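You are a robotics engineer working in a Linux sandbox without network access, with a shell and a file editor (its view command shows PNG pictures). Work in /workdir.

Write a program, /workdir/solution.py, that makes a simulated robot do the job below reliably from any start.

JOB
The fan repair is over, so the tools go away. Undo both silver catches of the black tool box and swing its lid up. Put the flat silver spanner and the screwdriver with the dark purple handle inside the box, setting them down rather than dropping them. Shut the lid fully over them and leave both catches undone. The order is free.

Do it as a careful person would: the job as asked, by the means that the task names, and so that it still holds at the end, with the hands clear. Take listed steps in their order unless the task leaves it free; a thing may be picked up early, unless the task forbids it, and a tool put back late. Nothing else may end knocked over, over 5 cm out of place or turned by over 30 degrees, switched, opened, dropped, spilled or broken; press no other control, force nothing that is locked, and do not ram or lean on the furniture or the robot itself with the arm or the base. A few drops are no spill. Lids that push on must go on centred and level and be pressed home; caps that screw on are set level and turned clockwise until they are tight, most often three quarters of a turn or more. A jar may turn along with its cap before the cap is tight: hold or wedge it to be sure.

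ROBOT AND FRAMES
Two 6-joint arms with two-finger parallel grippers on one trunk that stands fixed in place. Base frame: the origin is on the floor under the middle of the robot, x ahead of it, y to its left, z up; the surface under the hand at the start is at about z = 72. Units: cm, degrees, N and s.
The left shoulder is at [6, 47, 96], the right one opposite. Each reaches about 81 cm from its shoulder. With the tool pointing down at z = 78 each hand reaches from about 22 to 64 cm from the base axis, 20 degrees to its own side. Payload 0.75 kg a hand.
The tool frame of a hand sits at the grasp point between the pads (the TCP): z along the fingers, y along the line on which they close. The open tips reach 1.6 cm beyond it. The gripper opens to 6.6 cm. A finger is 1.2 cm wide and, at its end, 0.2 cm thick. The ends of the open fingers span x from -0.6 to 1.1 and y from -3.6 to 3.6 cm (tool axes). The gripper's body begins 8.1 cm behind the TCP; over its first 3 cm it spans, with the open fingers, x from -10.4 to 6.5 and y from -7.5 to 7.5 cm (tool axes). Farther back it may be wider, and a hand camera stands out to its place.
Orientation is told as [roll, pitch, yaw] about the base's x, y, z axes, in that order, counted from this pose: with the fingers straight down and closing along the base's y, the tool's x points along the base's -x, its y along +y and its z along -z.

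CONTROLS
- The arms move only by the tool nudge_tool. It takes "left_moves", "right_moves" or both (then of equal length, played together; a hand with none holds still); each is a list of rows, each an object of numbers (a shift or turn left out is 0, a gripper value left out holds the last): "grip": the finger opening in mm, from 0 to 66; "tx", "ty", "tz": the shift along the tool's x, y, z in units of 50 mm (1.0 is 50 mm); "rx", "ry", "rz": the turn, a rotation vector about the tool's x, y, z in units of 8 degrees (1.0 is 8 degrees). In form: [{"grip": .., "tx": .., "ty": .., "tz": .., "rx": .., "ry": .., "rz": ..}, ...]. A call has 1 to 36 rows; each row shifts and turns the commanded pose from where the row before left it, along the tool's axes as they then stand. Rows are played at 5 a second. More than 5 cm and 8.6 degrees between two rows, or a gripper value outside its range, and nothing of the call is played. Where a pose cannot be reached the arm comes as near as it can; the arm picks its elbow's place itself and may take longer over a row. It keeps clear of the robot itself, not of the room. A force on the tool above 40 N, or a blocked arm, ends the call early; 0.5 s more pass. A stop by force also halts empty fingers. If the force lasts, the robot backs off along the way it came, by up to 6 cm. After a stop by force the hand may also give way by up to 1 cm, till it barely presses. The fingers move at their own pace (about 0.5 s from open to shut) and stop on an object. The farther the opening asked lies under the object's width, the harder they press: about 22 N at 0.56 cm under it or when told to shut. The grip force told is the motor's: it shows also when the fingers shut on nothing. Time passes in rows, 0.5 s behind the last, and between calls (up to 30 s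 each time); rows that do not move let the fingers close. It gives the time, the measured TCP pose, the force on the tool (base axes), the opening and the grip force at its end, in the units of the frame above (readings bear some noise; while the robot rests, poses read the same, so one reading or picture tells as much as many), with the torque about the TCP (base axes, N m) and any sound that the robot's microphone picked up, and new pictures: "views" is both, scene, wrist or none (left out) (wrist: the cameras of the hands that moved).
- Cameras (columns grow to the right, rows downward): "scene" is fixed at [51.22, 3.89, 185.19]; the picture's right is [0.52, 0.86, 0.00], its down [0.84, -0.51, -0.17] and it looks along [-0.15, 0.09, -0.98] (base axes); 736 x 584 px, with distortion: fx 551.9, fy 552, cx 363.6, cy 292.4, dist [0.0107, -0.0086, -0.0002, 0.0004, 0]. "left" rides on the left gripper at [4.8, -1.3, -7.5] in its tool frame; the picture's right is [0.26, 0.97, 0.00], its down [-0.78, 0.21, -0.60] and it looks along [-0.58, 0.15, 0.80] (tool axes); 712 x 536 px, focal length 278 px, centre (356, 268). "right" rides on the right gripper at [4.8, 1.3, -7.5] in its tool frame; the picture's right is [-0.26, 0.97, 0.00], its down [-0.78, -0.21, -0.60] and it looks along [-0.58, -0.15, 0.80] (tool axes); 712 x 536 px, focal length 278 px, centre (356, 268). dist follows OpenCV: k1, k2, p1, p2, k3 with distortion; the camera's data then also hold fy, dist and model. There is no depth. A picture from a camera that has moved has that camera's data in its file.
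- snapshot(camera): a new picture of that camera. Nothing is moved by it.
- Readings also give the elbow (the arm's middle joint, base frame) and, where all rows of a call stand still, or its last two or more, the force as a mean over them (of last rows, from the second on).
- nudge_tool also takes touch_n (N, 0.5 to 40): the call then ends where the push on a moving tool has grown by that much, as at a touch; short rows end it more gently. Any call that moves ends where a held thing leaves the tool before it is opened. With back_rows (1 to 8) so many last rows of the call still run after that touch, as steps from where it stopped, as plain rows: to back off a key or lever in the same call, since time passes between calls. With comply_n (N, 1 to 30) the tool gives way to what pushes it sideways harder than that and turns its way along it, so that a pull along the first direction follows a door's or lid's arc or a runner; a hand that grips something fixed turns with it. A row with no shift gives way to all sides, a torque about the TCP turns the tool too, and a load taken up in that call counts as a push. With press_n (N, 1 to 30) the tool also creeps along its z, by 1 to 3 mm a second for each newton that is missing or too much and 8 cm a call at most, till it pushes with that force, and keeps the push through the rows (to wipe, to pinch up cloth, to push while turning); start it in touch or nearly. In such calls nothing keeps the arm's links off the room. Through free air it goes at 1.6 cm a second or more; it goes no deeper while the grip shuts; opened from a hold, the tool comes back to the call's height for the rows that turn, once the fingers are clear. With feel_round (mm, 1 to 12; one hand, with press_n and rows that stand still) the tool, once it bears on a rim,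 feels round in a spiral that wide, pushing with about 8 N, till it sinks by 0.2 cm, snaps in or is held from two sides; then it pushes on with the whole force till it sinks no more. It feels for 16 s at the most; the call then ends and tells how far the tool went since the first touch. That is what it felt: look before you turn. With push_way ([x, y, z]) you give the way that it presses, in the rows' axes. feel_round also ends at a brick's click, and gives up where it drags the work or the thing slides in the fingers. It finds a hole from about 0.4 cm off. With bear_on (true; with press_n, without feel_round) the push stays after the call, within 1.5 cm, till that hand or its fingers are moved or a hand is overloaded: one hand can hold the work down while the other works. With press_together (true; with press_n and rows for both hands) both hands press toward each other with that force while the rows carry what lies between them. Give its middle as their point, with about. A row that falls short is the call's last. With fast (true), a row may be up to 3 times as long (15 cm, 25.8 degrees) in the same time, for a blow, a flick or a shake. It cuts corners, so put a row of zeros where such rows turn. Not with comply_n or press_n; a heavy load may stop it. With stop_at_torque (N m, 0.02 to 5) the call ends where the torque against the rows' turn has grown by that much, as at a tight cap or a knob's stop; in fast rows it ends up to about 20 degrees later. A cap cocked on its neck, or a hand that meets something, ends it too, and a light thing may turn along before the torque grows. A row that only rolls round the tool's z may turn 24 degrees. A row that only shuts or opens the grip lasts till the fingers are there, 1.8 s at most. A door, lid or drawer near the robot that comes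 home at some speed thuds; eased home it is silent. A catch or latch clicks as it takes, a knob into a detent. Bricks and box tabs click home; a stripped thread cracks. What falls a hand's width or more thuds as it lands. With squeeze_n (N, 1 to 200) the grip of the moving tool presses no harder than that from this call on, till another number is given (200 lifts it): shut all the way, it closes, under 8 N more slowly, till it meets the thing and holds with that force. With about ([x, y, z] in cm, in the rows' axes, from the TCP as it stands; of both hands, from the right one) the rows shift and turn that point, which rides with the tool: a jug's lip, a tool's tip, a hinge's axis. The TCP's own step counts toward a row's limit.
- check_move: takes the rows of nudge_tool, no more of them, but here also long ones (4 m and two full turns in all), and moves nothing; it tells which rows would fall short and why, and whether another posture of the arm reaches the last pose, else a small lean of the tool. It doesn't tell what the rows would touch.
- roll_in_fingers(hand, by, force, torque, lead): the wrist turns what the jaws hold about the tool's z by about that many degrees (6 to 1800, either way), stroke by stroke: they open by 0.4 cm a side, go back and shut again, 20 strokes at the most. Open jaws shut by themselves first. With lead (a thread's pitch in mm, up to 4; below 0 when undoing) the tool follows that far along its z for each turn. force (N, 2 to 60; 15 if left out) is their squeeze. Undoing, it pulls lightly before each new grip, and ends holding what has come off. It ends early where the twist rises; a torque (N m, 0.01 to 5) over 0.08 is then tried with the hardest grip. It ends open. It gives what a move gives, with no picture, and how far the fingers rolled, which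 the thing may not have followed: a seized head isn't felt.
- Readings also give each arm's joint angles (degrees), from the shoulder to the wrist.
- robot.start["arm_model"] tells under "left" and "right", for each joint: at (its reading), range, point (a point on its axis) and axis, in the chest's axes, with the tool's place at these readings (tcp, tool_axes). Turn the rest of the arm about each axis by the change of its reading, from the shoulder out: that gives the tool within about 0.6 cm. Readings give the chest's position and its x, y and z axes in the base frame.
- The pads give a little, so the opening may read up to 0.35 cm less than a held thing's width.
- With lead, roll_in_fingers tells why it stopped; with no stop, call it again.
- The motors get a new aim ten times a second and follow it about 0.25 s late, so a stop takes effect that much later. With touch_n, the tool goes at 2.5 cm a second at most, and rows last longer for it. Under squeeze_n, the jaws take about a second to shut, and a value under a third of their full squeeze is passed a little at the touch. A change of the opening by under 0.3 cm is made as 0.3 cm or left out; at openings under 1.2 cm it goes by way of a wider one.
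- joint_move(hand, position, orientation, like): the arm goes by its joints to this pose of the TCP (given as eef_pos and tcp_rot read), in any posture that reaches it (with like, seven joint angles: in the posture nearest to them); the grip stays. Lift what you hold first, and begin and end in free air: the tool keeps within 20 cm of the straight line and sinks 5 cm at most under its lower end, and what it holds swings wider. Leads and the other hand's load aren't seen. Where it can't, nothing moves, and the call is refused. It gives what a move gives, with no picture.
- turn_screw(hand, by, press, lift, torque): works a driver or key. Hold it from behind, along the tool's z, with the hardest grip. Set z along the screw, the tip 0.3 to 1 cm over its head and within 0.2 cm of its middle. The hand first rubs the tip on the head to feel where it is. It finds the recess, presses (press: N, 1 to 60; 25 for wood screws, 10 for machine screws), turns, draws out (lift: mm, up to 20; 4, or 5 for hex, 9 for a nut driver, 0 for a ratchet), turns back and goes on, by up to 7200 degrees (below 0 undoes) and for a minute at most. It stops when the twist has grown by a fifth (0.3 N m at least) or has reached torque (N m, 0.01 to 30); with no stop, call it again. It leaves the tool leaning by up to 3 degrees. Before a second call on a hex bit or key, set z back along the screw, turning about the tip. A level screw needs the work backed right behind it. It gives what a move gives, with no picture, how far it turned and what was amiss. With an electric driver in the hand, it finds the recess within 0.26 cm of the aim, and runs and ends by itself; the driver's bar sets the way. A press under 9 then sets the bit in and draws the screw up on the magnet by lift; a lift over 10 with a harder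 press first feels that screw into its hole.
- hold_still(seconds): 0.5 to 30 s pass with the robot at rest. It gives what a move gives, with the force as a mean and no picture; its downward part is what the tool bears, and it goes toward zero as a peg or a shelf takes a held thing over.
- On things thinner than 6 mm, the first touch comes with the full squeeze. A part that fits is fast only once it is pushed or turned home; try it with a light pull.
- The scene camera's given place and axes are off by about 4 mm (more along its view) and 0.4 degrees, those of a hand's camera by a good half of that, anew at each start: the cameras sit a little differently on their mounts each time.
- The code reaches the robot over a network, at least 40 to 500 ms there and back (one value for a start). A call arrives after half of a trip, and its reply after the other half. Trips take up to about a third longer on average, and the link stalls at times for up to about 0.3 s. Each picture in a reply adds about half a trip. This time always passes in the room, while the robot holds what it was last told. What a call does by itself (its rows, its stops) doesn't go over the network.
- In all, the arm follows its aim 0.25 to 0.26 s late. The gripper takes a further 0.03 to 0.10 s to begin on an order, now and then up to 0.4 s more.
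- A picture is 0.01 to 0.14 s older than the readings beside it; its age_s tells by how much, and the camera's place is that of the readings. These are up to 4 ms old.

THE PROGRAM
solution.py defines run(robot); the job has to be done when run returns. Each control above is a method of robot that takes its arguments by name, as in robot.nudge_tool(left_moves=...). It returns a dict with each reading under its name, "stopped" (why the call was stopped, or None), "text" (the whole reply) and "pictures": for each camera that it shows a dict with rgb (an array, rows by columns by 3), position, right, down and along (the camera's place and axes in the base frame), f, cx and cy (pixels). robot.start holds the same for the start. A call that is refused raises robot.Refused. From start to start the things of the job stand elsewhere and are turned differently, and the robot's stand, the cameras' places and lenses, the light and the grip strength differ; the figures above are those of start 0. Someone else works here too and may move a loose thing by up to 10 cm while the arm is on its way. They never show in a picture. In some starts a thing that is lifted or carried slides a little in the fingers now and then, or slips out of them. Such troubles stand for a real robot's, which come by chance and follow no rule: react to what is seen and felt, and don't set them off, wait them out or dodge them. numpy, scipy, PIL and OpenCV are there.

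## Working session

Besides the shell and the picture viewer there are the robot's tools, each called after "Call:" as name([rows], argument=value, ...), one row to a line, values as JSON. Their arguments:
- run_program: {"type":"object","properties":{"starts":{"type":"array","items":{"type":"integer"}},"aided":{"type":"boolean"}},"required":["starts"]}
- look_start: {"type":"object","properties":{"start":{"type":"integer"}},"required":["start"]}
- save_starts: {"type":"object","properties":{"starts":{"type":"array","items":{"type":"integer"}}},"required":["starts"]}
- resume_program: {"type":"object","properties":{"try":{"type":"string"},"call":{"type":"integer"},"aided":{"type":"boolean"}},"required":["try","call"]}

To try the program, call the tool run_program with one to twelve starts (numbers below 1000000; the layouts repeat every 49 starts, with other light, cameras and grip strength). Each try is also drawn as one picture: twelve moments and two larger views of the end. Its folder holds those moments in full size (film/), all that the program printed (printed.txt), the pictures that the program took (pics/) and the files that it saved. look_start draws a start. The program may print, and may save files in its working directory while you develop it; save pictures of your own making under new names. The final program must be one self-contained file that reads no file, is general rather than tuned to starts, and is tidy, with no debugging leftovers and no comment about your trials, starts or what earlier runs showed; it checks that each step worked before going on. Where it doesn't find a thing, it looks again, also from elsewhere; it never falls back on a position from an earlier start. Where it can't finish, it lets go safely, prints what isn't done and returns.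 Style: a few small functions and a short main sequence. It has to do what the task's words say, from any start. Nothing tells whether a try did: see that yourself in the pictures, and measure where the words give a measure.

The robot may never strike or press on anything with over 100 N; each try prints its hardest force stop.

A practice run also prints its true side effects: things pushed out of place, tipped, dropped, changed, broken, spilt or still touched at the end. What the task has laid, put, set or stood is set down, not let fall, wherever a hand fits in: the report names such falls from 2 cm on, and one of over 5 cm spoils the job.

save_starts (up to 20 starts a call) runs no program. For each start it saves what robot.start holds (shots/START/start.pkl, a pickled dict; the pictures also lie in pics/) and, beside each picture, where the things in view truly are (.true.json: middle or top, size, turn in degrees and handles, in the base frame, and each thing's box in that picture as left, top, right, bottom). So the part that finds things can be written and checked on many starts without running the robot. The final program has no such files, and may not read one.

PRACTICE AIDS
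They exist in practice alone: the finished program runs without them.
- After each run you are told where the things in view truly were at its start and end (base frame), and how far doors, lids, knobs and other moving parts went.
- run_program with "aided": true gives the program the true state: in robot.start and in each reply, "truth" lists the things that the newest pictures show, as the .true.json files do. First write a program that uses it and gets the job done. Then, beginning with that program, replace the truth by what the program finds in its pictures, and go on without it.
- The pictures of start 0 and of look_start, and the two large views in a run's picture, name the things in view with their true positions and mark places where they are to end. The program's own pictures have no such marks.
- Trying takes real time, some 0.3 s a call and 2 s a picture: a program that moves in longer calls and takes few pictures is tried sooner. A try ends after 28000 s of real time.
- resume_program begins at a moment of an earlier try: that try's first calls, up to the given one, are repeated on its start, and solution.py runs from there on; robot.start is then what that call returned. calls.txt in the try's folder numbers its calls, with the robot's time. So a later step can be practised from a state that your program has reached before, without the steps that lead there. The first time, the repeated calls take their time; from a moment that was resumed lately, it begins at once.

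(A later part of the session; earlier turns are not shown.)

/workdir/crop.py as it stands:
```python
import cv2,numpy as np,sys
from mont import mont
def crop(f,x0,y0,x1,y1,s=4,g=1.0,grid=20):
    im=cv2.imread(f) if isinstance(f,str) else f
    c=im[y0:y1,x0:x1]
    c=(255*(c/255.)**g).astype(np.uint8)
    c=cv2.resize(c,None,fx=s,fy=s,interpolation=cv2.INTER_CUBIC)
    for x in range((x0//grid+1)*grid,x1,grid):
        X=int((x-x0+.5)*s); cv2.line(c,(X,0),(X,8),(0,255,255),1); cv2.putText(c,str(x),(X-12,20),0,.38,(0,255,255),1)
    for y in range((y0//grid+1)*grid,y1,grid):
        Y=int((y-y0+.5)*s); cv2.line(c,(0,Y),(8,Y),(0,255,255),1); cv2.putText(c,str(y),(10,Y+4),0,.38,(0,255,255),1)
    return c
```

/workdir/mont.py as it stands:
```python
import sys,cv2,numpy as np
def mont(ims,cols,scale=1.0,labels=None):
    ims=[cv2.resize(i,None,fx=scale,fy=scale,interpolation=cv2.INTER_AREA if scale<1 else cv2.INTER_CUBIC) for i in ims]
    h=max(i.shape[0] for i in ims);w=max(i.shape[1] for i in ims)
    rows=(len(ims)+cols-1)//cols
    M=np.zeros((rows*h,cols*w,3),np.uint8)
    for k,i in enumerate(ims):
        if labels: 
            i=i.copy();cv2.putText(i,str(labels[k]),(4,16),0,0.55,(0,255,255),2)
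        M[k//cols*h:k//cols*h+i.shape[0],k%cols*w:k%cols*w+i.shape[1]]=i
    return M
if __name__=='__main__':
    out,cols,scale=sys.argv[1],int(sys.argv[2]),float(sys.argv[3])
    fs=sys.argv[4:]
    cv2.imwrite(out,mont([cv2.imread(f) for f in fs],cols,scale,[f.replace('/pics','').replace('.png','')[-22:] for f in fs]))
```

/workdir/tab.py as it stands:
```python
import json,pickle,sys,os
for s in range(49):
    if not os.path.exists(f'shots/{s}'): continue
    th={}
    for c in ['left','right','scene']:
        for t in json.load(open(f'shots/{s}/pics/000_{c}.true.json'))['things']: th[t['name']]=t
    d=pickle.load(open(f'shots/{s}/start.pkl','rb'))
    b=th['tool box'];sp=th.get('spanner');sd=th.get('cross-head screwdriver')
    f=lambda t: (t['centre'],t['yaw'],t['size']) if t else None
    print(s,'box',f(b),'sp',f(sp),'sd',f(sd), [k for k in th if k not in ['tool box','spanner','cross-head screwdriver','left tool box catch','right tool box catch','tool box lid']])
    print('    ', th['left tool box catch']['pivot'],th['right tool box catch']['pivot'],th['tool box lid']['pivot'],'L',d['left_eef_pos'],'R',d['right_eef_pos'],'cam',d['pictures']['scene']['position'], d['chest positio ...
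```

View /workdir/v/a.png

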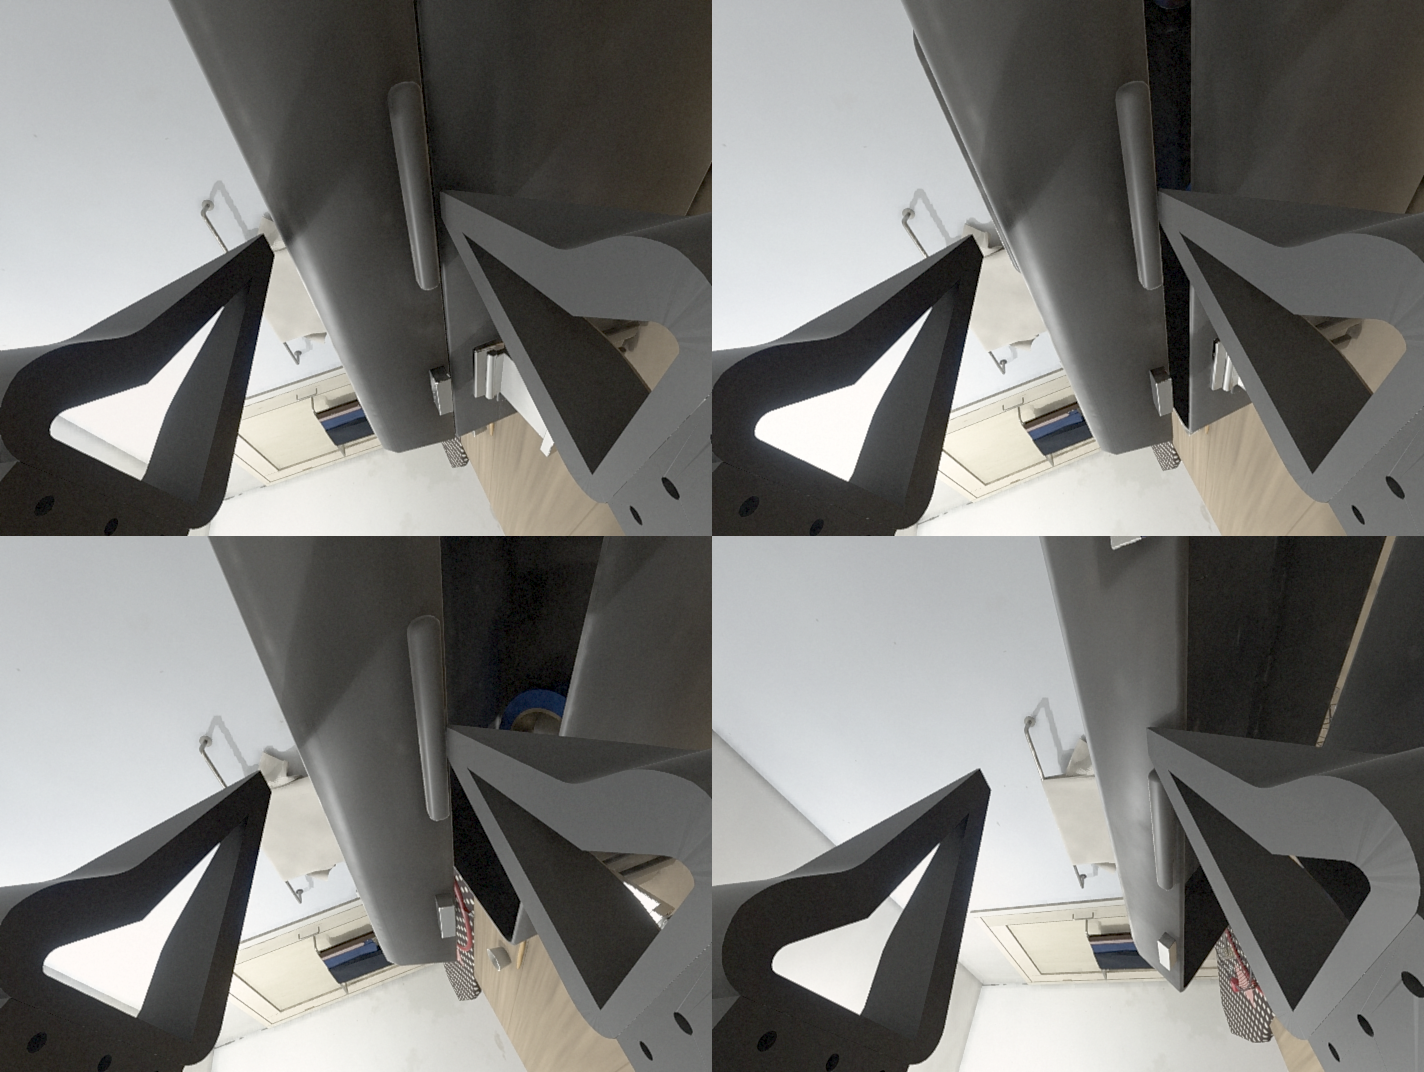

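```bash
cd /workdir; for r in 006_start4 007_start4 008_start4 009_start4 010_start4 010_start13 011_start4; do echo == $r; cut -c1-220 runs/$r/printed.txt | tail -25; done | head -150
```

```text
== 006_start4
  fix cmd [ 45.08 -15.46  99.01] meas [ 45.1  -15.32  97.26] lag [ 0.02  0.14 -1.75] [-1.3   1.8   0.11] F [4.7, 4.4, -5.1] 68.3 None
  fix cmd [ 45.18 -15.44  99.75] meas [ 45.15 -15.29  98.24] lag [-0.03  0.15 -1.51] [-1.    1.6   0.11] F [13.5, 12.2, 1.4] 69.1 None
  fix cmd [ 45.23 -15.45  99.51] meas [ 45.19 -15.31  98.27] lag [-0.04  0.14 -1.24] [-0.6   1.3   0.11] F [2.3, 2.3, -4.4] 69.9 None
  fix cmd [ 45.24 -15.44  99.24] meas [ 45.16 -15.34  98.3 ] lag [-0.08  0.1  -0.94] [-0.3   1.1   0.11] F [-0.2, 0.6, -4.5] 70.8 None
  fix cmd [ 45.28 -15.4   98.94] meas [ 45.24 -15.43  98.32] lag [-0.04 -0.03 -0.62] [-0.3  0.7  0.2] F [-7.3, -6.6, -6.5] 71.6 None
t: 71.6
left_eef_pos: [27.76, 8.42, 115.46]
left_tcp_rot: [0.6, 0.6, -0.1]
left_force: [3.0, -4.5, 3.1]
left_torque: [0.09, 0.0, -0.01]
left_finger_gap: 6.6
left_grip_force: 0.1
left_joint angles: [60.5, 26.6, 0.0, 32.9, 0.3, 121.4, 60.5]
left_elbow: [15.21, 30.7, 120.19]
right_eef_pos: [45.24, -15.43, 98.32]
right_tcp_rot: [0.0, -0.4, 0.1]
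right_force: [-7.3, -6.6, -6.5]
right_torque: [0.24, -0.1, -0.02]
right_finger_gap: 6.6
right_grip_force: 0.1
right_joint angles: [38.9, 30.3, 0.0, 60.9, -0.2, 88.6, 38.8]
right_elbow: [21.81, -34.3, 118.89]
right joints allow a turn about the tool's z of: [130.0, -210.0]
chest position: [0.0, -0.01, 96.02]
chest axes: [[1.0, 0.0, 0.0], [0.0, 1.0, 0.0], [0.0, 0.0, 1.0]]
== 007_start4
90 right want [ 35.84 -16.58  81.4 ] at [ 36.06 -16.41  81.93] F [-0.3, -0.7, 7.3] gap 0.0 {'left ': 0.0, 'right': 0.0, 'lid': -0.0} [50.9, -5.0, 78.1] [] 20.1
100 right want [ 35.93 -16.58  80.71] at [ 35.97 -16.4   81.22] F [-2.4, -2.2, 7.9] gap 0.0 {'left ': 0.0, 'right': 0.0, 'lid': -0.0} [50.9, -5.0, 78.1] [] 20.9
110 right want [ 36.15 -16.58  80.04] at [ 35.95 -16.48  80.39] F [-6.1, -4.7, 9.0] gap 0.0 {'left ': 0.0, 'right': 0.0, 'lid': -0.0} [50.9, -5.0, 78.1] [] 21.6
 right want [ 33.2 -18.2  90.3] at [ 33.51 -17.93  89.79] F [10.9, 5.6, -6.8] gap 0.0 {'left ': 0.0, 'right': 0.0, 'lid': -0.0} [50.9, -5.0, 78.1] [] 22.9
 right want [ 30.2 -41.2 107.3] at [ 30.02 -41.09 107.07] F [-4.3, 4.5, -6.0] gap 0.0 {'left ': 0.0, 'right': 0.0, 'lid': -0.0} [50.9, -5.0, 78.1] [] 25.1
[[ 0.   -0.91  0.42]
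 [-0.64 -0.32 -0.69]
 [ 0.77 -0.27 -0.58]] [ 46.28  24.54   0.   115.17 142.69  16.72   9.3 ]
 left want [36.2 11.2 96.3] at [36.19 11.11 96.98] F [5.1, -1.8, 1.9] gap 0.0 {'left ': 0.0, 'right': 0.0, 'lid': -0.0} [50.9, -5.0, 78.1] [] 28.8
 left want [37.7  8.2 88.8] at [37.75  8.1  88.72] F [-7.6, 9.4, 5.6] gap 0.0 {'left ': 0.0, 'right': 0.0, 'lid': -0.0} [50.9, -5.0, 78.1] [] 31.6
 left want [40.   6.7 87.8] at [40.07  6.77 87.77] F [-9.0, 8.2, 5.1] gap 0.0 {'left ': 0.0, 'right': 0.0, 'lid': -0.0} [50.9, -5.0, 78.1] [] 34.0
 left want [40.   6.5 86.5] at [40.34  6.35 87.33] F [-1.4, 4.5, 17.8] gap 0.0 {'left ': 0.0, 'right': 0.0, 'lid': -0.0} [50.9, -5.0, 78.1] [] 37.3
10 left want [38.87  6.57 84.53] at [40.24  6.35 87.32] F [5.8, 1.6, 16.7] gap 0.0 {'left ': 1.5, 'right': 0.0, 'lid': -0.0} [50.9, -5.0, 78.1] [] 38.1
20 left want [38.21  6.57 84.32] at [39.53  6.28 87.12] F [1.6, 4.3, 17.1] gap 0.0 {'left ': 11.0, 'right': 0.0, 'lid': -0.0} [50.9, -5.1, 78.2] [] 39.0
30 left want [37.59  6.57 83.99] at [37.86  6.2  85.09] F [2.4, -2.8, 6.8] gap 0.0 {'left ': 46.6, 'right': 0.0, 'lid': -0.0} [51.1, -5.3, 78.1] [] 39.8
40 left want [37.04  6.57 83.56] at [37.4  6.4 84.5] F [4.3, -2.2, 7.8] gap 0.0 {'left ': 54.7, 'right': 0.0, 'lid': -0.0} [51.1, -5.3, 78.1] [] 40.6
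50 left want [36.57  6.57 83.05] at [36.95  6.36 84.02] F [3.7, -1.8, 6.8] gap 0.0 {'left ': 63.7, 'right': 0.0, 'lid': -0.0} [51.1, -5.3, 78.1] [] 41.4
60 left want [36.2   6.57 82.46] at [36.54  6.26 83.4 ] F [3.5, -2.7, 6.7] gap 0.0 {'left ': 73.2, 'right': 0.0, 'lid': -0.0} [51.1, -5.3, 78.1] [] 42.2
70 left want [35.94  6.57 81.81] at [36.17  6.3  82.64] F [2.6, -2.1, 6.7] gap 0.0 {'left ': 83.4, 'right': 0.0, 'lid': -0.0} [51.1, -5.3, 78.1] [] 43.1
80 left want [35.79  6.57 81.13] at [36.03  6.26 81.93] F [2.4, -2.1, 6.5] gap 0.0 {'left ': 99.9, 'right': 0.0, 'lid': -0.0} [51.1, -5.3, 78.1] ['heard: click'] 43.9
90 left want [35.76  6.57 80.43] at [35.91  6.26 81.17] F [0.8, 0.8, 6.7] gap 0.0 {'left ': 99.9, 'right': 0.0, 'lid': -0.0} [51.1, -5.3, 78.1] [] 44.7
100 left want [35.86  6.57 79.74] at [35.78  6.35 80.32] F [-3.2, 4.5, 7.3] gap 0.0 {'left ': 99.9, 'right': 0.0, 'lid': -0.0} [51.1, -5.3, 78.1] [] 45.5
110 left want [36.07  6.57 79.07] at [35.84  6.47 79.42] F [-7.1, 6.8, 8.4] gap 0.0 {'left ': 99.9, 'right': 0.0, 'lid': -0.0} [51.1, -5.3, 78.1] [] 46.3
 left want [33.2  8.2 90.3] at [33.46  7.9  89.42] F [7.9, -9.7, -7.4] gap 0.0 {'left ': 99.9, 'right': 0.0, 'lid': -0.0} [51.1, -5.3, 78.1] [] 47.5
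 left want [ 30.2  31.2 107.3] at [ 29.91  31.1  106.64] F [2.6, -1.3, -7.3] gap 0.0 {'left ': 99.9, 'right': 0.0, 'lid': -0.0} [51.1, -5.3, 78.1] [] 49.9
== 008_start4
 right want [ 37.6 -21.5  96.3] at [ 37.61 -21.87  96.17] F [-9.3, -6.8, 1.0] gap 0.0 {'left ': 99.9, 'right': 0.0, 'lid': -0.0} [51.1, -5.3, 78.1] [] 51.7
 right want [ 41.4 -17.   88.3] at [ 41.43 -16.86  88.25] F [-3.6, -0.5, 1.6] gap 0.0 {'left ': 99.9, 'right': 0.0, 'lid': -0.0} [51.1, -5.3, 78.1] [] 56.2
 right want [ 41.4 -16.8  85.5] at [ 42.26 -16.64  87.73] F [-8.0, -6.5, 24.1] gap 0.0 {'left ': 99.9, 'right': -0.0, 'lid': -0.0} [51.3, -5.1, 78.1] [] 57.0
15 right want [ 40.42 -16.8   84.72] at [ 42.21 -16.71  87.76] F [-0.5, -5.8, 27.6] gap 0.0 {'left ': 99.9, 'right': 1.7, 'lid': -0.0} [51.3, -5.1, 78.1] [] 57.8
   STOP stopped in row 1 (right hand): the force on the tool passed its limit at 44 N (the readings are from after the stop); the commanded pose is now the measured one
30 right want [ 39.53 -16.8   84.29] at [ 41.01 -16.82  86.21] F [0.5, 0.9, -6.9] gap 0.0 {'left ': 99.9, 'right': 45.9, 'lid': -0.0} [51.9, -4.6, 78.1] [] 59.1
45 right want [ 38.77 -16.8   83.65] at [ 39.86 -16.53  85.7 ] F [2.0, 1.1, 7.7] gap 0.0 {'left ': 99.9, 'right': 48.4, 'lid': -0.0} [51.9, -4.6, 78.1] [] 59.9
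60 right want [ 38.21 -16.8   82.83] at [ 39.27 -16.5   84.8 ] F [3.2, 1.8, 6.6] gap 0.0 {'left ': 100.0, 'right': 62.0, 'lid': -0.0} [51.9, -4.6, 78.1] [] 60.7
75 right want [ 37.88 -16.8   81.89] at [ 39.01 -16.52  83.86] F [3.6, 1.5, 7.6] gap 0.0 {'left ': 100.0, 'right': 74.3, 'lid': -0.0} [51.9, -4.6, 78.1] [] 61.5
90 right want [ 37.8 -16.8  80.9] at [ 38.88 -16.45  82.84] F [2.1, 0.0, 7.9] gap 0.0 {'left ': 100.0, 'right': 85.9, 'lid': -0.0} [51.9, -4.6, 78.1] [] 62.3
105 right want [ 37.98 -16.8   79.92] at [ 38.73 -16.53  81.63] F [-4.6, -3.4, 7.7] gap 0.0 {'left ': 100.0, 'right': 99.9, 'lid': -0.0} [51.9, -4.6, 78.1] ['heard: click'] 63.1
 right want [ 34.6 -18.5  90.3] at [ 35.19 -18.44  91.03] F [11.0, 4.3, -6.8] gap 0.0 {'left ': 100.0, 'right': 99.9, 'lid': -0.0} [51.9, -4.6, 78.1] [] 64.3
[  56.41   33.98    0.    117.92 -157.87   42.54  169.06]
 right want [34. -9. 90.] at [ 34.74 -15.68  91.67] F [-7.3, -7.2, 4.7] gap 0.0 {'left ': 100.0, 'right': 99.9, 'lid': -0.0} [51.9, -4.6, 78.1] [] 66.3
 right want [38.5 -5.5 83.6] at [38.59 -6.15 90.86] F [-5.4, -11.6, 2.0] gap 0.0 {'left ': 100.0, 'right': 99.9, 'lid': -0.0} [51.9, -4.6, 78.1] [] 70.7
 right want [40.5 -5.5 83.6] at [ 62.16  -5.52 112.53] F [2.9, 0.0, 2.7] gap 0.0 {'left ': 100.0, 'right': 99.9, 'lid': -0.0} [61.7, 1.9, 78.1] [] 78.8
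   STOP stopped in row 2 (right hand): the force on the tool passed its limit at 62 N (the readings are from after the stop); the commanded pose is now the measured one
 right want [41.5 -5.5 83.6] at [ 37.12 -40.93  72.75] F [-0.8, 2.8, 7.3] gap 0.0 {'left ': 100.0, 'right': 99.9, 'lid': -0.0} [61.7, 1.9, 78.1] [] 84.8
   STOP stopped in row 2 (right hand): the force on the tool passed its limit at 40 N (the readings are from after the stop); the commanded pose is now the measured one
 right want [41.7 -5.5 85. ] at [ 37.05 -40.52  72.75] F [-4.3, 2.9, 1.6] gap 0.0 {'left ': 100.0, 'right': 99.9, 'lid': -0.0} [61.7, 1.9, 78.1] [] 85.8
 right want [41.7 -5.5 86. ] at [ 39.66 -19.91  79.46] F [-2.5, -4.3, -11.9] gap 0.0 {'left ': 100.0, 'right': 99.9, 'lid': -0.0} [61.7, 1.9, 78.1] [] 88.3
 right want [41.7 -5.5 87. ] at [ 40.11 -20.06  80.36] F [-2.1, -0.5, -12.6] gap 0.0 {'left ': 100.0, 'right': 99.9, 'lid': -0.0} [61.7, 1.9, 78.1] [] 89.2
 right want [41.7 -5.5 88. ] at [ 40.54 -20.42  81.09] F [-3.2, 0.2, -12.1] gap 0.0 {'left ': 100.0, 'right': 99.9, 'lid': -0.0} [61.7, 1.9, 78.1] [] 89.9
== 009_start4
-0.5 left want [48.6 14.9 86.7] at [49.17 16.05 86.69] F [-10.6, 14.6, 5.8] gap 0.0 {'left ': 100.0, 'right': 100.0, 'lid': -0.0} [51.9, -3.9, 78.1] [] 83.8
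-1 right want [ 48.6 -23.6  86.7] at [ 49.19 -25.63  86.28] F [-3.4, -19.6, -4.8] gap 0.0 {'left ': 100.0, 'right': 100.0, 'lid': -0.0} [51.9, -3.9, 78.1] [] 84.6
-1 left want [48.6 14.4 86.7] at [49.49 16.07 86.61] F [-11.7, 19.2, 6.9] gap 0.0 {'left ': 100.0, 'right': 100.0, 'lid': -0.0} [51.9, -3.9, 78.1] [] 84.6
-1.5 right want [ 48.6 -23.1  86.7] at [ 49.51 -25.65  86.34] F [-4.6, -23.6, -3.1] gap 0.0 {'left ': 100.0, 'right': 100.0, 'lid': -0.0} [51.9, -3.9, 78.1] [] 85.4
-1.5 left want [48.6 13.9 86.7] at [49.85 16.04 86.64] F [-11.2, 22.1, 6.6] gap 0.0 {'left ': 100.0, 'right': 100.0, 'lid': -0.0} [51.9, -3.9, 78.1] [] 85.4
5 right want [ 48.85 -23.1   87.91] at [ 49.71 -25.54  87.11] F [-2.4, -22.7, -8.0] gap 0.0 {'left ': 100.0, 'right': 100.0, 'lid': -0.0} [51.9, -3.9, 78.1] [] 86.2
5 left want [48.85 13.9  87.91] at [49.88 16.1  86.33] F [-5.4, 18.0, -5.0] gap 0.0 {'left ': 100.0, 'right': 100.0, 'lid': -0.0} [51.9, -3.9, 78.1] [] 86.2
10 right want [ 49.21 -23.1   89.1 ] at [ 50.01 -25.37  88.37] F [-1.8, -20.5, -8.4] gap 0.0 {'left ': 100.0, 'right': 100.0, 'lid': -0.0} [51.9, -3.9, 78.1] [] 87.0
10 left want [49.21 13.9  89.1 ] at [50.11 16.01 87.04] F [-4.2, 17.8, -8.0] gap 0.0 {'left ': 100.0, 'right': 100.0, 'lid': -0.0} [51.9, -3.9, 78.1] [] 87.0
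15 right want [ 49.67 -23.1   90.25] at [ 50.3  -25.2   89.46] F [-2.3, -19.4, -7.2] gap 0.0 {'left ': 100.0, 'right': 100.0, 'lid': -0.0} [51.9, -3.9, 78.1] [] 87.8
15 left want [49.67 13.9  90.25] at [50.54 15.87 88.12] F [-2.8, 15.5, -7.4] gap 0.0 {'left ': 100.0, 'right': 100.0, 'lid': -0.0} [51.9, -3.9, 78.1] [] 87.8
20 right want [ 50.23 -23.1   91.35] at [ 50.59 -25.12  90.21] F [-1.0, -17.5, -10.3] gap 0.0 {'left ': 100.0, 'right': 100.0, 'lid': -0.0} [51.9, -3.9, 78.1] [] 88.6
20 left want [50.23 13.9  91.35] at [51.15 15.72 89.22] F [-2.6, 14.2, -8.9] gap 0.0 {'left ': 100.0, 'right': 100.0, 'lid': -0.0} [51.9, -3.9, 78.1] [] 88.6
25 right want [ 50.88 -23.1   92.4 ] at [ 51.07 -25.04  90.53] F [-1.3, -16.2, -13.4] gap 0.0 {'left ': 100.0, 'right': 100.0, 'lid': 1.2} [51.9, -3.9, 78.2] [] 89.4
25 left want [50.88 13.9  92.4 ] at [51.61 15.75 89.54] F [-2.4, 12.9, -11.7] gap 0.0 {'left ': 100.0, 'right': 100.0, 'lid': 1.2} [51.9, -3.9, 78.2] [] 89.4
30 right want [ 51.63 -23.1   93.39] at [ 51.88 -25.    91.39] F [-0.8, -17.1, -13.7] gap 0.0 {'left ': 100.0, 'right': 100.0, 'lid': 5.3} [51.9, -3.8, 78.1] [] 90.2
30 left want [51.63 13.9  93.39] at [52.25 15.76 90.28] F [-1.6, 13.6, -11.4] gap 0.0 {'left ': 100.0, 'right': 100.0, 'lid': 5.3} [51.9, -3.8, 78.1] [] 90.2
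35 right want [ 52.45 -23.1   94.31] at [ 52.83 -25.02  92.44] F [-0.7, -16.5, -12.4] gap 0.0 {'left ': 100.0, 'right': 100.0, 'lid': 10.6} [51.9, -3.8, 78.1] [] 91.0
35 left want [52.45 13.9  94.31] at [53.15 15.75 91.21] F [-2.5, 13.6, -10.4] gap 0.0 {'left ': 100.0, 'right': 100.0, 'lid': 10.6} [51.9, -3.8, 78.1] [] 91.0
40 right want [ 53.35 -23.1   95.16] at [ 53.77 -25.02  93.62] F [-1.0, -14.8, -9.8] gap 0.0 {'left ': 100.0, 'right': 100.0, 'lid': 16.8} [51.9, -3.8, 78.1] [] 91.8
40 left want [53.35 13.9  95.16] at [54.06 15.75 92.19] F [-6.6, 13.6, -9.5] gap 0.0 {'left ': 100.0, 'right': 100.0, 'lid': 16.8} [51.9, -3.8, 78.1] [] 91.8
rel right want None at [ 53.31 -26.23  94.42] F [14.7, 2.8, -5.7] gap 0.0 {'left ': 100.0, 'right': 100.0, 'lid': -0.0} [51.9, -3.8, 78.1] ['heard: thud'] 92.8
wait right want None at [ 53.27 -26.33  94.41] F [12.8, 2.8, -6.2] gap 0.0 {'left ': 100.0, 'right': 100.0, 'lid': -0.0} [51.9, -3.8, 78.1] [] 93.9
wait right want None at [ 53.25 -26.34  94.41] F [12.0, 3.0, -6.8] gap 0.0 {'left ': 100.0, 'right': 100.0, 'lid': -0.0} [51.9, -3.8, 78.1] [] 95.0
wait right want None at [ 53.24 -26.35  94.43] F [12.0, 3.2, -6.0] gap 0.0 {'left ': 100.0, 'right': 100.0, 'lid': -0.0} [51.9, -3.8, 78.1] [] 96.0
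== 010_start4
jgo left want [ 35.94  64.02 108.8 ] at [ 36.46  64.42 107.45] F [16.1, 12.1, 3.3] gap 0.0 {'left ': 0.0, 'right': 0.0, 'lid': -0.0} [50.9, -5.0, 78.1] [] 244.1
jgo left want [ 33.5   52.38 100.99] at [ 33.4   52.63 101.13] F [1.6, 2.8, 5.3] gap 0.0 {'left ': 0.0, 'right': 0.0, 'lid': -0.0} [50.9, -5.0, 78.1] [] 247.3
jgo left want [31.09 60.16 87.01] at [31.33 59.87 87.08] F [3.5, 1.6, 6.8] gap 0.0 {'left ': 0.0, 'right': 0.0, 'lid': -0.0} [50.9, -5.0, 78.1] [] 251.5
jgo left want [38.74 68.49 97.92] at [38.36 68.12 95.81] F [1.0, 1.1, -7.0] gap 0.0 {'left ': 0.0, 'right': 0.0, 'lid': -0.0} [50.9, -5.0, 78.1] [] 254.2
jgo left want [ 48.64  65.12 107.55] at [ 48.28  65.08 106.78] F [-13.0, -12.0, -5.9] gap 0.0 {'left ': 0.0, 'right': 0.0, 'lid': -0.0} [50.9, -5.0, 78.1] [] 257.2
jgo left want [47.44 77.26 98.76] at [47.33 77.   97.72] F [-11.6, -18.1, -2.2] gap 0.0 {'left ': 0.0, 'right': 0.0, 'lid': -0.0, 'rim r': 80.0} [50.9, -5.0, 78.1] [] 260.0
jgo left want [30.33 69.64 83.42] at [30.69 69.51 83.13] F [1.6, 1.8, 3.6] gap 0.0 {'left ': 0.0, 'right': 0.0, 'lid': -0.0, 'rim r': 80.0} [50.9, -5.0, 78.1] [] 263.4
jgo left want [31.33 55.3  82.85] at [31.17 55.05 81.83] F [8.6, 9.2, -10.2] gap 0.0 {'left ': 0.0, 'right': 0.0, 'lid': -0.0, 'rim r': 80.0} [50.9, -5.0, 78.1] [] 266.3
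jgo left want [46.62 61.27 94.86] at [46.27 60.98 92.84] F [-1.1, 1.1, -7.6] gap 0.0 {'left ': 0.0, 'right': 0.0, 'lid': -0.0} [50.9, -5.0, 78.1] [] 271.9
jgo left want [ 40.62  79.31 102.74] at [ 40.64  79.15 100.36] F [-2.6, -5.2, -6.8] gap 0.0 {'left ': 0.0, 'right': 0.0, 'lid': -0.0} [50.9, -5.0, 78.1] [] 274.8
jgo left want [ 36.39  73.06 105.74] at [ 36.59  73.51 103.9 ] F [9.3, 16.7, -0.1] gap 0.0 {'left ': 0.0, 'right': 0.0, 'lid': -0.0} [50.9, -5.0, 78.1] [] 278.0
jgo left want [31.31 80.72 89.12] at [31.36 80.17 88.31] F [-7.4, -18.1, 1.9] gap 0.0 {'left ': 0.0, 'right': 0.0, 'lid': -0.0} [50.9, -5.0, 78.1] [] 281.0
jgo left want [25.46 63.15 90.46] at [25.53 62.92 89.46] F [7.1, 13.2, -7.0] gap 0.0 {'left ': 0.0, 'right': 0.0, 'lid': -0.0} [50.9, -5.0, 78.1] [] 285.1
jgo left want [32.64 68.2  91.36] at [32.68 67.74 90.12] F [4.6, 12.2, -8.7] gap 0.0 {'left ': 0.0, 'right': 0.0, 'lid': -0.0} [50.9, -5.0, 78.1] [] 288.5
jgo left want [38.5  56.74 89.85] at [38.39 56.53 89.05] F [6.1, 9.7, -11.0] gap 0.0 {'left ': 0.0, 'right': 0.0, 'lid': -0.0, 'rim r': 80.0} [50.9, -5.0, 78.1] [] 291.4
jgo left want [38.04 65.71 89.26] at [37.88 65.15 88.72] F [-5.6, -9.2, 2.2] gap 0.0 {'left ': 0.0, 'right': 0.0, 'lid': -0.0} [50.9, -5.0, 78.1] [] 296.0
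jgo left want [34.39 67.64 88.02] at [34.45 67.2  86.66] F [9.4, 11.5, -6.0] gap 0.0 {'left ': 0.0, 'right': 0.0, 'lid': -0.0, 'rim r': 80.0} [50.9, -5.0, 78.1] [] 298.5
jgo left want [ 31.81  73.1  103.3 ] at [ 31.91  73.08 101.31] F [1.6, -0.7, -8.8] gap 0.0 {'left ': 0.0, 'right': 0.0, 'lid': -0.0} [50.9, -5.0, 78.1] [] 302.1
jgo left want [ 26.85  71.48 101.23] at [ 26.96  71.53 100.74] F [2.0, 0.8, 3.5] gap 0.0 {'left ': 0.0, 'right': 0.0, 'lid': -0.0} [50.9, -5.0, 78.1] [] 305.0
jgo left want [32.09 73.13 99.17] at [31.86 72.84 98.5 ] F [-5.7, -13.7, 0.7] gap 0.0 {'left ': 0.0, 'right': 0.0, 'lid': -0.0} [50.9, -5.0, 78.1] [] 307.2
jgo left want [35.21 71.13 95.58] at [35.18 71.07 95.37] F [1.0, 3.2, 5.2] gap 0.0 {'left ': 0.0, 'right': 0.0, 'lid': -0.0, 'rim r': 80.0} [50.9, -5.0, 78.1] [] 310.4
jgo left want [ 37.26  64.3  107.11] at [ 37.33  65.01 105.74] F [8.7, 14.3, -1.1] gap 0.0 {'left ': 0.0, 'right': 0.0, 'lid': -0.0} [50.9, -5.0, 78.1] [] 313.1
jgo left want [38.18 64.47 92.37] at [38.4  64.39 92.4 ] F [1.3, 3.1, 5.1] gap 0.0 {'left ': 0.0, 'right': 0.0, 'lid': -0.0, 'rim r': 80.0} [50.9, -5.0, 78.1] [] 315.7
jgo left want [26.87 67.95 84.06] at [27.02 67.29 83.63] F [-6.2, -13.6, 3.4] gap 0.0 {'left ': 0.0, 'right': 0.0, 'lid': -0.0, 'rim r': 80.0} [50.9, -5.0, 78.1] [] 319.4
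jgo left want [30, 47, 116] at [ 30.36  47.21 115.11] F [1.9, 0.7, -9.2] gap 0.0 {'left ': 0.0, 'right': 0.0, 'lid': -0.0} [50.9, -5.0, 78.1] [] 328.0
== 010_start13
jgo left want [33.5  15.35 97.36] at [33.23 15.59 97.48] F [-8.1, 8.9, -0.7] gap 0.0 {'left ': 0.0, 'right': 0.0, 'lid': -0.0} [50.9, -5.0, 78.1] [] 253.0
jgo left want [ 42.36  15.06 113.36] at [ 42.46  15.14 111.79] F [0.0, -3.0, -7.6] gap 0.0 {'left ': 0.0, 'right': 0.0, 'lid': -0.0} [50.9, -5.0, 78.1] [] 255.7
jgo left want [ 48.69  27.02 107.56] at [ 48.75  26.86 107.05] F [12.0, -3.0, 1.6] gap 0.0 {'left ': 0.0, 'right': 0.0, 'lid': -0.0} [50.9, -5.0, 78.1] [] 259.0
jgo left want [37.61 34.45 96.75] at [37.45 34.28 96.83] F [-12.0, -0.2, -3.5] gap 0.0 {'left ': 0.0, 'right': 0.0, 'lid': -0.0} [50.9, -5.0, 78.1] [] 264.0
jgo left want [ 39.24  43.93 111.82] at [ 39.32  44.02 111.31] F [10.7, 1.6, 6.7] gap 0.0 {'left ': 0.0, 'right': 0.0, 'lid': -0.0} [50.9, -5.0, 78.1] [] 267.2
jgo left want [ 24.98  26.16 100.33] at [ 25.32  26.37 100.82] F [-0.3, 0.3, 3.7] gap 0.0 {'left ': 0.0, 'right': 0.0, 'lid': -0.0} [50.9, -5.0, 78.1] [] 270.6
jgo left want [ 37.45  32.76 111.41] at [ 36.9   32.9  111.21] F [-9.0, 2.8, -5.6] gap 0.0 {'left ': 0.0, 'right': 0.0, 'lid': -0.0} [50.9, -5.0, 78.1] [] 275.3
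jgo left want [ 38.72  36.84 112.84] at [ 38.85  36.8  112.42] F [10.5, -3.8, 7.1] gap 0.0 {'left ': 0.0, 'right': 0.0, 'lid': -0.0} [50.9, -5.0, 78.1] [] 277.7
jgo left want [ 37.59  29.96 105.64] at [ 37.54  30.21 106.17] F [0.9, 0.6, 7.0] gap 0.0 {'left ': 0.0, 'right': 0.0, 'lid': -0.0} [50.9, -5.0, 78.1] [] 280.0
jgo left want [33.   20.23 97.99] at [33.03 20.35 98.63] F [-0.7, -1.2, 6.8] gap 0.0 {'left ': 0.0, 'right': 0.0, 'lid': -0.0} [50.9, -5.0, 78.1] [] 283.5
jgo left want [ 27.29  20.52 111.61] at [ 27.3   20.5  111.42] F [7.4, -8.2, 4.9] gap 0.0 {'left ': 0.0, 'right': 0.0, 'lid': -0.0} [50.9, -5.0, 78.1] [] 287.8
jgo left want [ 33.44  24.06 102.83] at [ 33.1   24.24 102.96] F [-8.3, 4.8, -6.0] gap 0.0 {'left ': 0.0, 'right': 0.0, 'lid': -0.0} [50.9, -5.0, 78.1] [] 290.9
jgo left want [ 40.53  21.41 100.42] at [ 40.33  21.78 100.47] F [-6.8, 10.0, -3.9] gap 0.0 {'left ': 0.0, 'right': 0.0, 'lid': -0.0} [50.9, -5.0, 78.1] [] 294.4
jgo left want [ 35.69  25.96 104.44] at [ 35.86  25.86 104.13] F [10.6, -7.4, 0.4] gap 0.0 {'left ': 0.0, 'right': 0.0, 'lid': -0.0} [50.9, -5.0, 78.1] [] 297.1
jgo left want [ 40.17  27.43 107.42] at [ 39.83  27.7  107.34] F [-6.8, 2.7, -2.2] gap 0.0 {'left ': 0.0, 'right': 0.0, 'lid': -0.0} [50.9, -5.0, 78.1] [] 300.1
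jgo left want [ 40.84  31.1  100.63] at [ 40.84  31.1  101.1 ] F [-0.9, -2.3, 6.1] gap 0.0 {'left ': 0.0, 'right': 0.0, 'lid': -0.0} [50.9, -5.0, 78.1] [] 303.1
jgo left want [ 39.46  25.51 100.37] at [ 39.5   25.72 100.78] F [-1.7, 0.1, 4.6] gap 0.0 {'left ': 0.0, 'right': 0.0, 'lid': -0.0} [50.9, -5.0, 78.1] [] 306.4
jgo left want [ 32.55  26.55 103.11] at [ 32.85  26.53 102.96] F [10.5, -7.3, -0.4] gap 0.0 {'left ': 0.0, 'right': 0.0, 'lid': -0.0} [50.9, -5.0, 78.1] [] 309.1
jgo left want [ 35.07  26.13 111.84] at [ 34.9   26.19 110.73] F [1.7, -2.4, -6.2] gap 0.0 {'left ': 0.0, 'right': 0.0, 'lid': -0.0} [50.9, -5.0, 78.1] [] 311.9
jgo left want [ 29.97  26.91 107.17] at [ 30.16  26.93 106.98] F [10.2, -7.7, 2.8] gap 0.0 {'left ': 0.0, 'right': 0.0, 'lid': -0.0} [50.9, -5.0, 78.1] [] 316.4
jgo left want [ 44.02  30.68 106.91] at [ 43.64  30.74 106.82] F [-9.4, 2.7, -0.3] gap 0.0 {'left ': 0.0, 'right': 0.0, 'lid': -0.0} [50.9, -5.0, 78.1] [] 320.3
```

```bash
cd /workdir; cat dev/t7.py; cat dev/lib.py; python tab.py | head -50
```

```text
exec(open('/workdir/dev/lib.py').read())
class R: start={'left_joint angles':[0]*7,'right_joint angles':[0]*7}
arms=[Arm(R,h) for h in('left','right')]
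def tb(n):
    s,th=shot(n); return np.r_[th['tool box']['centre'][:2],th['tool box']['yaw']-90]
def f(r): return '-' if r[1] is None else '%s%3d %.1f'%(r[1].hand[0],r[2],r[0])
if __name__=='__main__':
  for n in range(40):
    b=tb(n); B=flat_pose(b); room=ROBOT+WALLS+table_top(3.5); out=[]; t=time.time()
    for side in (-1,1):
        T,c=catch_paths(B,side); out.append(f(best_path(arms,T,hand_shape(0,2),room+box_blocks(B,SHUT),.3,c)))
    T,c,ang,gap=rim_paths(B); r=best_path(arms,T,hand_shape(6.6,2),room+box_blocks(B,None,(-1,1)),.5,c); out.append('F '+f(r))
    if r[1]: out.append([int(x[r[2]]) for x in grid(np.arange(-45, 46, 15), np.arange(-45, 46, 15), [-15, -7, 0, 7, 15], [0, 180])])
    T,c=handle_paths(B,lid_swing(np.linspace(0,103,21))); r=best_path(arms,T,hand_shape(5,2),room+box_blocks(B,None),.5,c); out.append('H '+f(r))
    if r[1]: out.append([int(x[r[2]]) for x in grid(np.arange(-50, 51, 10), [0,10,20],[-4, 0, 4], [90, -90])])
    print(n,b,*out,round(time.time()-t,1),sep='  ')
import sys,time,json,glob,os
sys.path.insert(0,'/workdir')
exec(''.join(open(f).read() for f in sorted(glob.glob('/workdir/src/p*.py')))+open('/workdir/dev/util.py').read())
from mont import mont
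def load(run):
    b,log=pickle.load(open(run+'/log.pkl','rb'))
    class R: start={'left_joint angles':[0]*7,'right_joint angles':[0]*7}
    arms={h:Arm(R,h) for h in('left','right')}; V=[]
    for l in log:
        a=arms.get(l['h'])
        if l.get('close'): continue
        if a: a.reply={a.hand+'_joint angles':np.insert(l['q'],2,0)}
        V.append(View(l['pic'],a))
    return b,list(arms.values()),V
def shot(n):
    s=pickle.load(open(f'/workdir/shots/{n}/start.pkl','rb')); th={t['name']:t for t in json.load(open(f'/workdir/shots/{n}/pics/000_scene.true.json'))['things']}
    return s,th
def dots(v,P,col,im=None,r=12):
    im=(255*(v.rgb[...,::-1]/255)**.7).astype(np.uint8) if im is None else im
    for p in P:
        if abs(p).max()<2000: cv2.circle(im,tuple(np.round(p*16).astype(int).tolist()),r,col,-1,cv2.LINE_AA,4)
    return im
def tri(P,i,a,j,b):
    a=turned(P[i],a); b=turned(P[j],b); d=P[j,:3,3]-P[i,:3,3]
    n=np.cross(a,b); t=(np.cross(d,b)*n).sum(1)/(n*n).sum(1); return P[i,:3,3]+a*t[:,None],np.linalg.norm(n,axis=1)
0 box ([45.9, -10.0, 78.1], -90.0, [40.0, 21.0, 12.3]) sp ([35.7, 32.0, 72.4], -126.0, [17.4, 3.0, 0.9]) sd ([27.9, -8.3, 73.5], -88.0, [19.2, 2.6, 3.0]) []
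     [35.2, 1.2, 82.3] [35.2, -21.2, 82.3] [56.6, -10.0, 84.4] L [30.06, 46.96, 115.83] R [25.33, -14.15, 115.68] cam [ 51.22   3.89 185.19] [0.01, 0.02, 95.99]
1 box ([45.9, -6.2, 78.1], -96.0, [40.0, 21.0, 12.3]) sp ([33.3, 44.8, 72.4], 156.0, [17.4, 3.0, 0.9]) sd ([31.8, 26.3, 73.5], 113.0, [19.2, 2.6, 3.0]) []
     [36.4, 6.0, 82.3] [34.1, -16.2, 82.3] [56.5, -7.3, 84.4] L [25.91, 13.21, 115.68] R [26.62, -11.5, 115.71] cam [ 49.46  25.36 184.3 ] [0.0, -0.0, 96.01]
2 box ([45.9, -5.0, 78.1], -90.0, [40.0, 21.0, 12.3]) sp ([29.5, 29.8, 72.4], 149.0, [17.4, 3.0, 0.9]) sd ([31.7, 2.9, 73.5], -89.0, [19.2, 2.6, 3.0]) []
     [35.2, 6.2, 82.3] [35.2, -16.2, 82.3] [56.6, -5.0, 84.4] L [26.38, 12.08, 115.69] R [30.8, -17.53, 115.74] cam [ 15.51  -3.3  178.41] [0.0, 0.0, 95.99]
3 box ([45.6, -7.4, 78.1], -92.0, [40.0, 21.0, 12.3]) sp ([30.4, 31.4, 72.4], -147.0, [17.4, 3.0, 0.9]) sd ([25.9, 4.2, 73.5], 72.0, [19.2, 2.6, 3.0]) []
     [35.2, 4.1, 82.3] [34.6, -18.3, 82.3] [56.3, -7.7, 84.4] L [26.87, 10.98, 115.64] R [25.61, -13.62, 115.72] cam [ -3.01   9.   178.67] [-0.01, -0.01, 96.0]
4 box ([50.9, -5.0, 78.1], -90.0, [40.0, 21.0, 12.3]) sp ([39.8, 20.7, 72.4], -7.0, [17.4, 3.0, 0.9]) sd ([33.6, -0.7, 73.5], -71.0, [19.2, 2.6, 3.0]) []
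     [40.2, 6.2, 82.3] [40.2, -16.2, 82.3] [61.6, -5.0, 84.4] L [27.74, 8.51, 115.66] R [25.64, -13.49, 115.71] cam [4.4360e+01 1.5000e-01 1.7696e+02] [0.0, -0.01, 96.02]
5 box ([50.5, -9.1, 78.1], -86.0, [40.0, 21.0, 12.3]) sp ([38.6, 30.8, 72.4], -32.0, [17.4, 3.0, 0.9]) sd ([30.0, 9.3, 73.5], -103.0, [19.2, 2.6, 3.0]) []
     [39.1, 1.3, 82.3] [40.6, -21.0, 82.3] [61.2, -8.4, 84.4] L [30.08, 47.05, 115.77] R [26.28, -12.24, 115.75] cam [ 22.37  21.34 222.32] [0.0, -0.01, 96.0]
6 box ([46.7, -7.8, 78.1], 94.0, [40.0, 21.0, 12.3]) sp ([28.7, 28.6, 72.4], 39.0, [17.4, 3.0, 0.9]) sd ([25.4, 2.3, 73.5], -85.0, [19.2, 2.6, 3.0]) []
     [58.2, -18.2, 82.3] [56.5, 4.2, 82.3] [36.0, -8.6, 84.4] L [26.4, 12.14, 115.76] R [30.61, -17.74, 115.79] cam [ 40.57   7.47 182.52] [0.0, 0.01, 96.02]
7 box ([45.6, -16.8, 78.1], -87.0, [40.0, 21.0, 12.3]) sp ([33.5, 31.8, 72.4], 29.0, [17.4, 3.0, 0.9]) sd ([28.0, 11.4, 73.5], -163.0, [19.2, 2.6, 3.0]) []
     [34.4, -6.1, 82.3] [35.4, -28.5, 82.3] [56.3, -16.3, 84.4] L [30.0, 47.04, 115.79] R [29.04, -20.35, 115.77] cam [ 14.68  22.58 186.09] [-0.01, 0.0, 96.0]
8 box ([52.1, -2.8, 78.1], -81.0, [40.0, 21.0, 12.3]) sp ([36.1, 35.6, 72.4], 152.0, [17.4, 3.0, 0.9]) sd ([31.1, 17.3, 73.5], 100.0, [19.2, 2.6, 3.0]) []
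     [39.8, 6.5, 82.3] [43.3, -15.6, 82.3] [62.7, -1.1, 84.4] L [27.52, 9.2, 115.65] R [27.8, -8.44, 115.66] cam [ 55.41 -16.23 179.33] [-0.0, 0.01, 96.0]
9 box ([50.9, -5.0, 78.1], -90.0, [40.0, 21.0, 12.3]) sp ([37.3, 29.7, 72.4], 128.0, [17.4, 3.0, 0.9]) sd ([32.0, 1.0, 73.5], -120.0, [19.2, 2.6, 3.0]) []
     [40.2, 6.2, 82.3] [40.2, -16.2, 82.3] [61.6, -5.0, 84.4] L [27.62, 9.02, 115.62] R [30.9, -17.43, 115.76] cam [  4.78  -8.43 174.83] [0.02, 0.01, 95.99]
10 box ([51.2, -13.4, 78.1], -93.0, [40.0, 21.0, 12.3]) sp ([32.4, 26.3, 72.4], -5.0, [17.4, 3.0, 0.9]) sd ([30.8, -8.3, 73.5], -118.0, [19.2, 2.6, 3.0]) []
     [41.1, -1.7, 82.3] [39.9, -24.0, 82.3] [61.9, -13.9, 84.4] L [30.02, 47.03, 115.8] R [30.32, -18.37, 115.75] cam [ 61.36  20.78 184.84] [0.02, 0.01, 96.01]
11 box ([50.9, -5.0, 78.1], -90.0, [40.0, 21.0, 12.3]) sp ([24.9, 20.3, 72.4], -91.0, [17.4, 3.0, 0.9]) sd ([30.0, -2.7, 73.5], -138.0, [19.2, 2.6, 3.0]) []
     [40.2, 6.2, 82.3] [40.2, -16.2, 82.3] [61.6, -5.0, 84.4] L [27.19, 10.26, 115.73] R [30.18, -18.54, 115.76] cam [ 50.84 -13.28 176.07] [-0.01, -0.0, 96.01]
12 box ([45.6, -5.2, 78.1], 96.0, [40.0, 21.0, 12.3]) sp ([25.7, 26.4, 72.4], -95.0, [17.4, 3.0, 0.9]) sd ([27.4, 3.9, 73.5], 107.0, [19.2, 2.6, 3.0]) []
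     [57.4, -15.3, 82.3] [55.1, 7.0, 82.3] [35.0, -6.3, 84.4] L [27.69, 8.8, 115.63] R [25.0, -65.99, 114.79] cam [ 42.63 -20.07 195.37] [-0.02, -0.0, 96.0]
13 box ([50.9, -5.0, 78.1], -90.0, [40.0, 21.0, 12.3]) sp ([37.6, 35.2, 72.4], -24.0, [17.4, 3.0, 0.9]) sd ([32.1, 12.5, 73.5], -114.0, [19.2, 2.6, 3.0]) []
     [40.2, 6.2, 82.3] [40.2, -16.2, 82.3] [61.6, -5.0, 84.4] L [25.99, 12.89, 115.71] R [26.88, -10.87, 115.67] cam [ 41.98 -14.73 179.71] [0.0, 0.01, 95.97]
14 box ([47.4, -4.6, 78.1], -91.0, [40.0, 21.0, 12.3]) sp ([32.4, 37.3, 72.4], -89.0, [17.4, 3.0, 0.9]) sd ([32.8, -0.7, 73.5], -94.0, [19.2, 2.6, 3.0]) []
     [37.0, 6.9, 82.3] [36.4, -15.5, 82.3] [58.1, -4.9, 84.4] L [27.68, 8.92, 115.64] R [25.8, -13.21, 115.72] cam [ 47.94  38.06 178.87] [0.0, 0.01, 96.0]
15 box ([48.1, -10.3, 78.1], -91.0, [40.0, 21.0, 12.3]) sp ([30.7, 24.9, 72.4], 130.0, [17.4, 3.0, 0.9]) sd ([28.1, -15.6, 73.5], -119.0, [19.2, 2.6, 3.0]) []
     [37.5, 1.0, 82.3] [37.3, -21.4, 82.3] [58.8, -10.4, 84.4] L [30.04, 46.97, 115.81] R [25.5, -13.77, 115.75] cam [ 46.32   9.48 186.85] [-0.0, -0.01, 96.01]
16 box ([47.5, -2.0, 78.1], 101.0, [40.0, 21.0, 12.3]) sp ([28.7, 36.6, 72.4], -128.0, [17.4, 3.0, 0.9]) sd ([28.1, 12.4, 73.5], 84.0, [19.2, 2.6, 3.0]) []
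     [60.1, -11.0, 82.3] [55.9, 11.0, 82.3] [37.0, -4.0, 84.4] L [26.68, 11.46, 115.74] R [26.22, -12.37, 115.7] cam [ 37.28  40.17 179.91] [-0.01, -0.01, 96.0]
17 box ([55.9, -5.0, 78.1], -90.0, [40.0, 21.0, 12.3]) sp ([38.2, 25.3, 72.4], -43.0, [17.4, 3.0, 0.9]) sd ([39.0, -6.5, 73.5], -113.0, [19.2, 2.6, 3.0]) []
     [45.2, 6.2, 82.3] [45.2, -16.2, 82.3] [66.6, -5.0, 84.4] L [27.16, 10.37, 115.63] R [26.51, -11.56, 115.67] cam [ 57.56  11.18 177.45] [0.02, -0.01, 95.99]
18 box ([50.9, -5.0, 78.1], -90.0, [40.0, 21.0, 12.3]) sp ([31.6, 30.7, 72.4], 151.0, [17.4, 3.0, 0.9]) sd ([30.1, 5.5, 73.5], 37.0, [19.2, 2.6, 3.0]) []
     [40.2, 6.2, 82.3] [40.2, -16.2, 82.3] [61.6, -5.0, 84.4] L [27.22, 10.06, 115.62] R [27.28, -9.97, 115.7] cam [ 50.38 -16.7  215.42] [0.0, -0.01, 96.01]
19 box ([50.9, 0.0, 78.1], -90.0, [40.0, 21.0, 12.3]) sp ([42.2, 35.3, 72.4], 97.0, [17.4, 3.0, 0.9]) sd ([33.8, 6.3, 73.5], -71.0, [19.2, 2.6, 3.0]) []
     [40.2, 11.2, 82.3] [40.2, -11.2, 82.3] [61.6, 0.0, 84.4] L [26.03, 12.89, 115.67] R [28.04, -7.41, 115.52] cam [ 42.51  -7.65 180.39] [0.01, 0.0, 95.99]
20 box ([42.6, -26.5, 78.1], 36.0, [40.0, 21.0, 12.3]) sp ([63.1, 18.9, 72.4], -83.0, [17.4, 3.0, 0.9]) sd ([30.4, -5.6, 73.5], -146.0, [19.2, 2.6, 3.0]) []
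     [39.7, -41.7, 82.3] [57.9, -28.6, 82.3] [36.3, -17.8, 84.4] L [30.04, 47.0, 115.77] R [34.87, -46.63, 115.83] cam [ 59.88 -19.13 188.  ] [-0.0, 0.01, 96.0]
21 box ([55.9, 0.0, 78.1], -90.0, [40.0, 21.0, 12.3]) sp ([38.6, 36.3, 72.4], -8.0, [17.4, 3.0, 0.9]) sd ([29.3, 17.4, 73.5], -92.0, [19.2, 2.6, 3.0]) []
     [45.2, 11.2, 82.3] [45.2, -11.2, 82.3] [66.6, 0.0, 84.4] L [30.41, 18.23, 115.74] R [27.8, -8.44, 115.67] cam [ 62.82  -4.54 214.85] [0.02, -0.0, 96.01]
22 box ([51.3, -6.1, 78.1], -90.0, [40.0, 21.0, 12.3]) sp ([43.1, 27.4, 72.4], -132.0, [17.4, 3.0, 0.9]) sd ([28.6, -3.5, 73.5], 117.0, [19.2, 2.6, 3.0]) []
     [40.5, 5.0, 82.3] [40.7, -17.4, 82.3] [62.0, -6.0, 84.4] L [30.05, 47.01, 115.79] R [29.69, -19.39, 115.72] cam [  1.05  18.8  180.69] [0.0, -0.02, 96.01]
23 box ([53.8, -11.7, 78.1], -84.0, [40.0, 21.0, 12.3]) sp ([48.3, 21.0, 72.4], 146.0, [17.4, 3.0, 0.9]) sd ([30.5, -16.3, 73.5], -104.0, [19.2, 2.6, 3.0]) []
     [41.9, -1.8, 82.3] [44.4, -24.1, 82.3] [64.4, -10.5, 84.4] L [30.03, 47.04, 115.8] R [29.84, -19.12, 115.74] cam [  9.32   9.98 186.55] [0.01, -0.01, 96.0]
24 box ([44.7, -4.5, 78.1], 90.0, [40.0, 21.0, 12.3]) sp ([36.5, 30.4, 72.4], -79.0, [17.4, 3.0, 0.9]) sd ([21.6, -7.4, 73.5], -93.0, [19.2, 2.6, 3.0]) []
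     [55.4, -15.7, 82.3] [55.4, 6.7, 82.3] [34.0, -4.5, 84.4] L [27.73, 8.75, 115.72] R [30.5, -18.06, 115.73] cam [ 46.27  15.41 180.62] [0.01, 0.01, 96.0]
```

```bash
cd /workdir; cat runs/014_start4/pics/096_right.json | head -40; sed -n 1,5p runs/014_start4/calls.txt; ls runs/014_start4; python - <<'E'
import cv2,numpy as np
from crop import crop
from mont import mont
P='runs/014_start4/pics/'
ims=[crop(P+f,360,60,520,330,4,.5) for f in('096_right.png','100_right.png','102_right.png')]+[crop(P+'108_right.png',380,160,540,430,4,.5)]
cv2.imwrite('v/a.png',mont(ims,4,.8))
E
```

```text
{"position": [33.19, -11.15, 87.67], "right": [-0.2046, 0.2782, -0.9385], "down": [-0.4454, 0.8272, 0.3424], "along": [0.8715, 0.4882, -0.0453], "f": 278.1, "cx": 356.0, "cy": 268.0, "age_s": 0.117}1 5.2 s nudge_tool
2 9.8 s nudge_tool
3 9.9 s snapshot
4 14.4 s nudge_tool
5 17.1 s nudge_tool
calls.txt
film
film.png
pics
printed.txt
s1.pkl
s2.pkl
s3.pkl
solution.py
```

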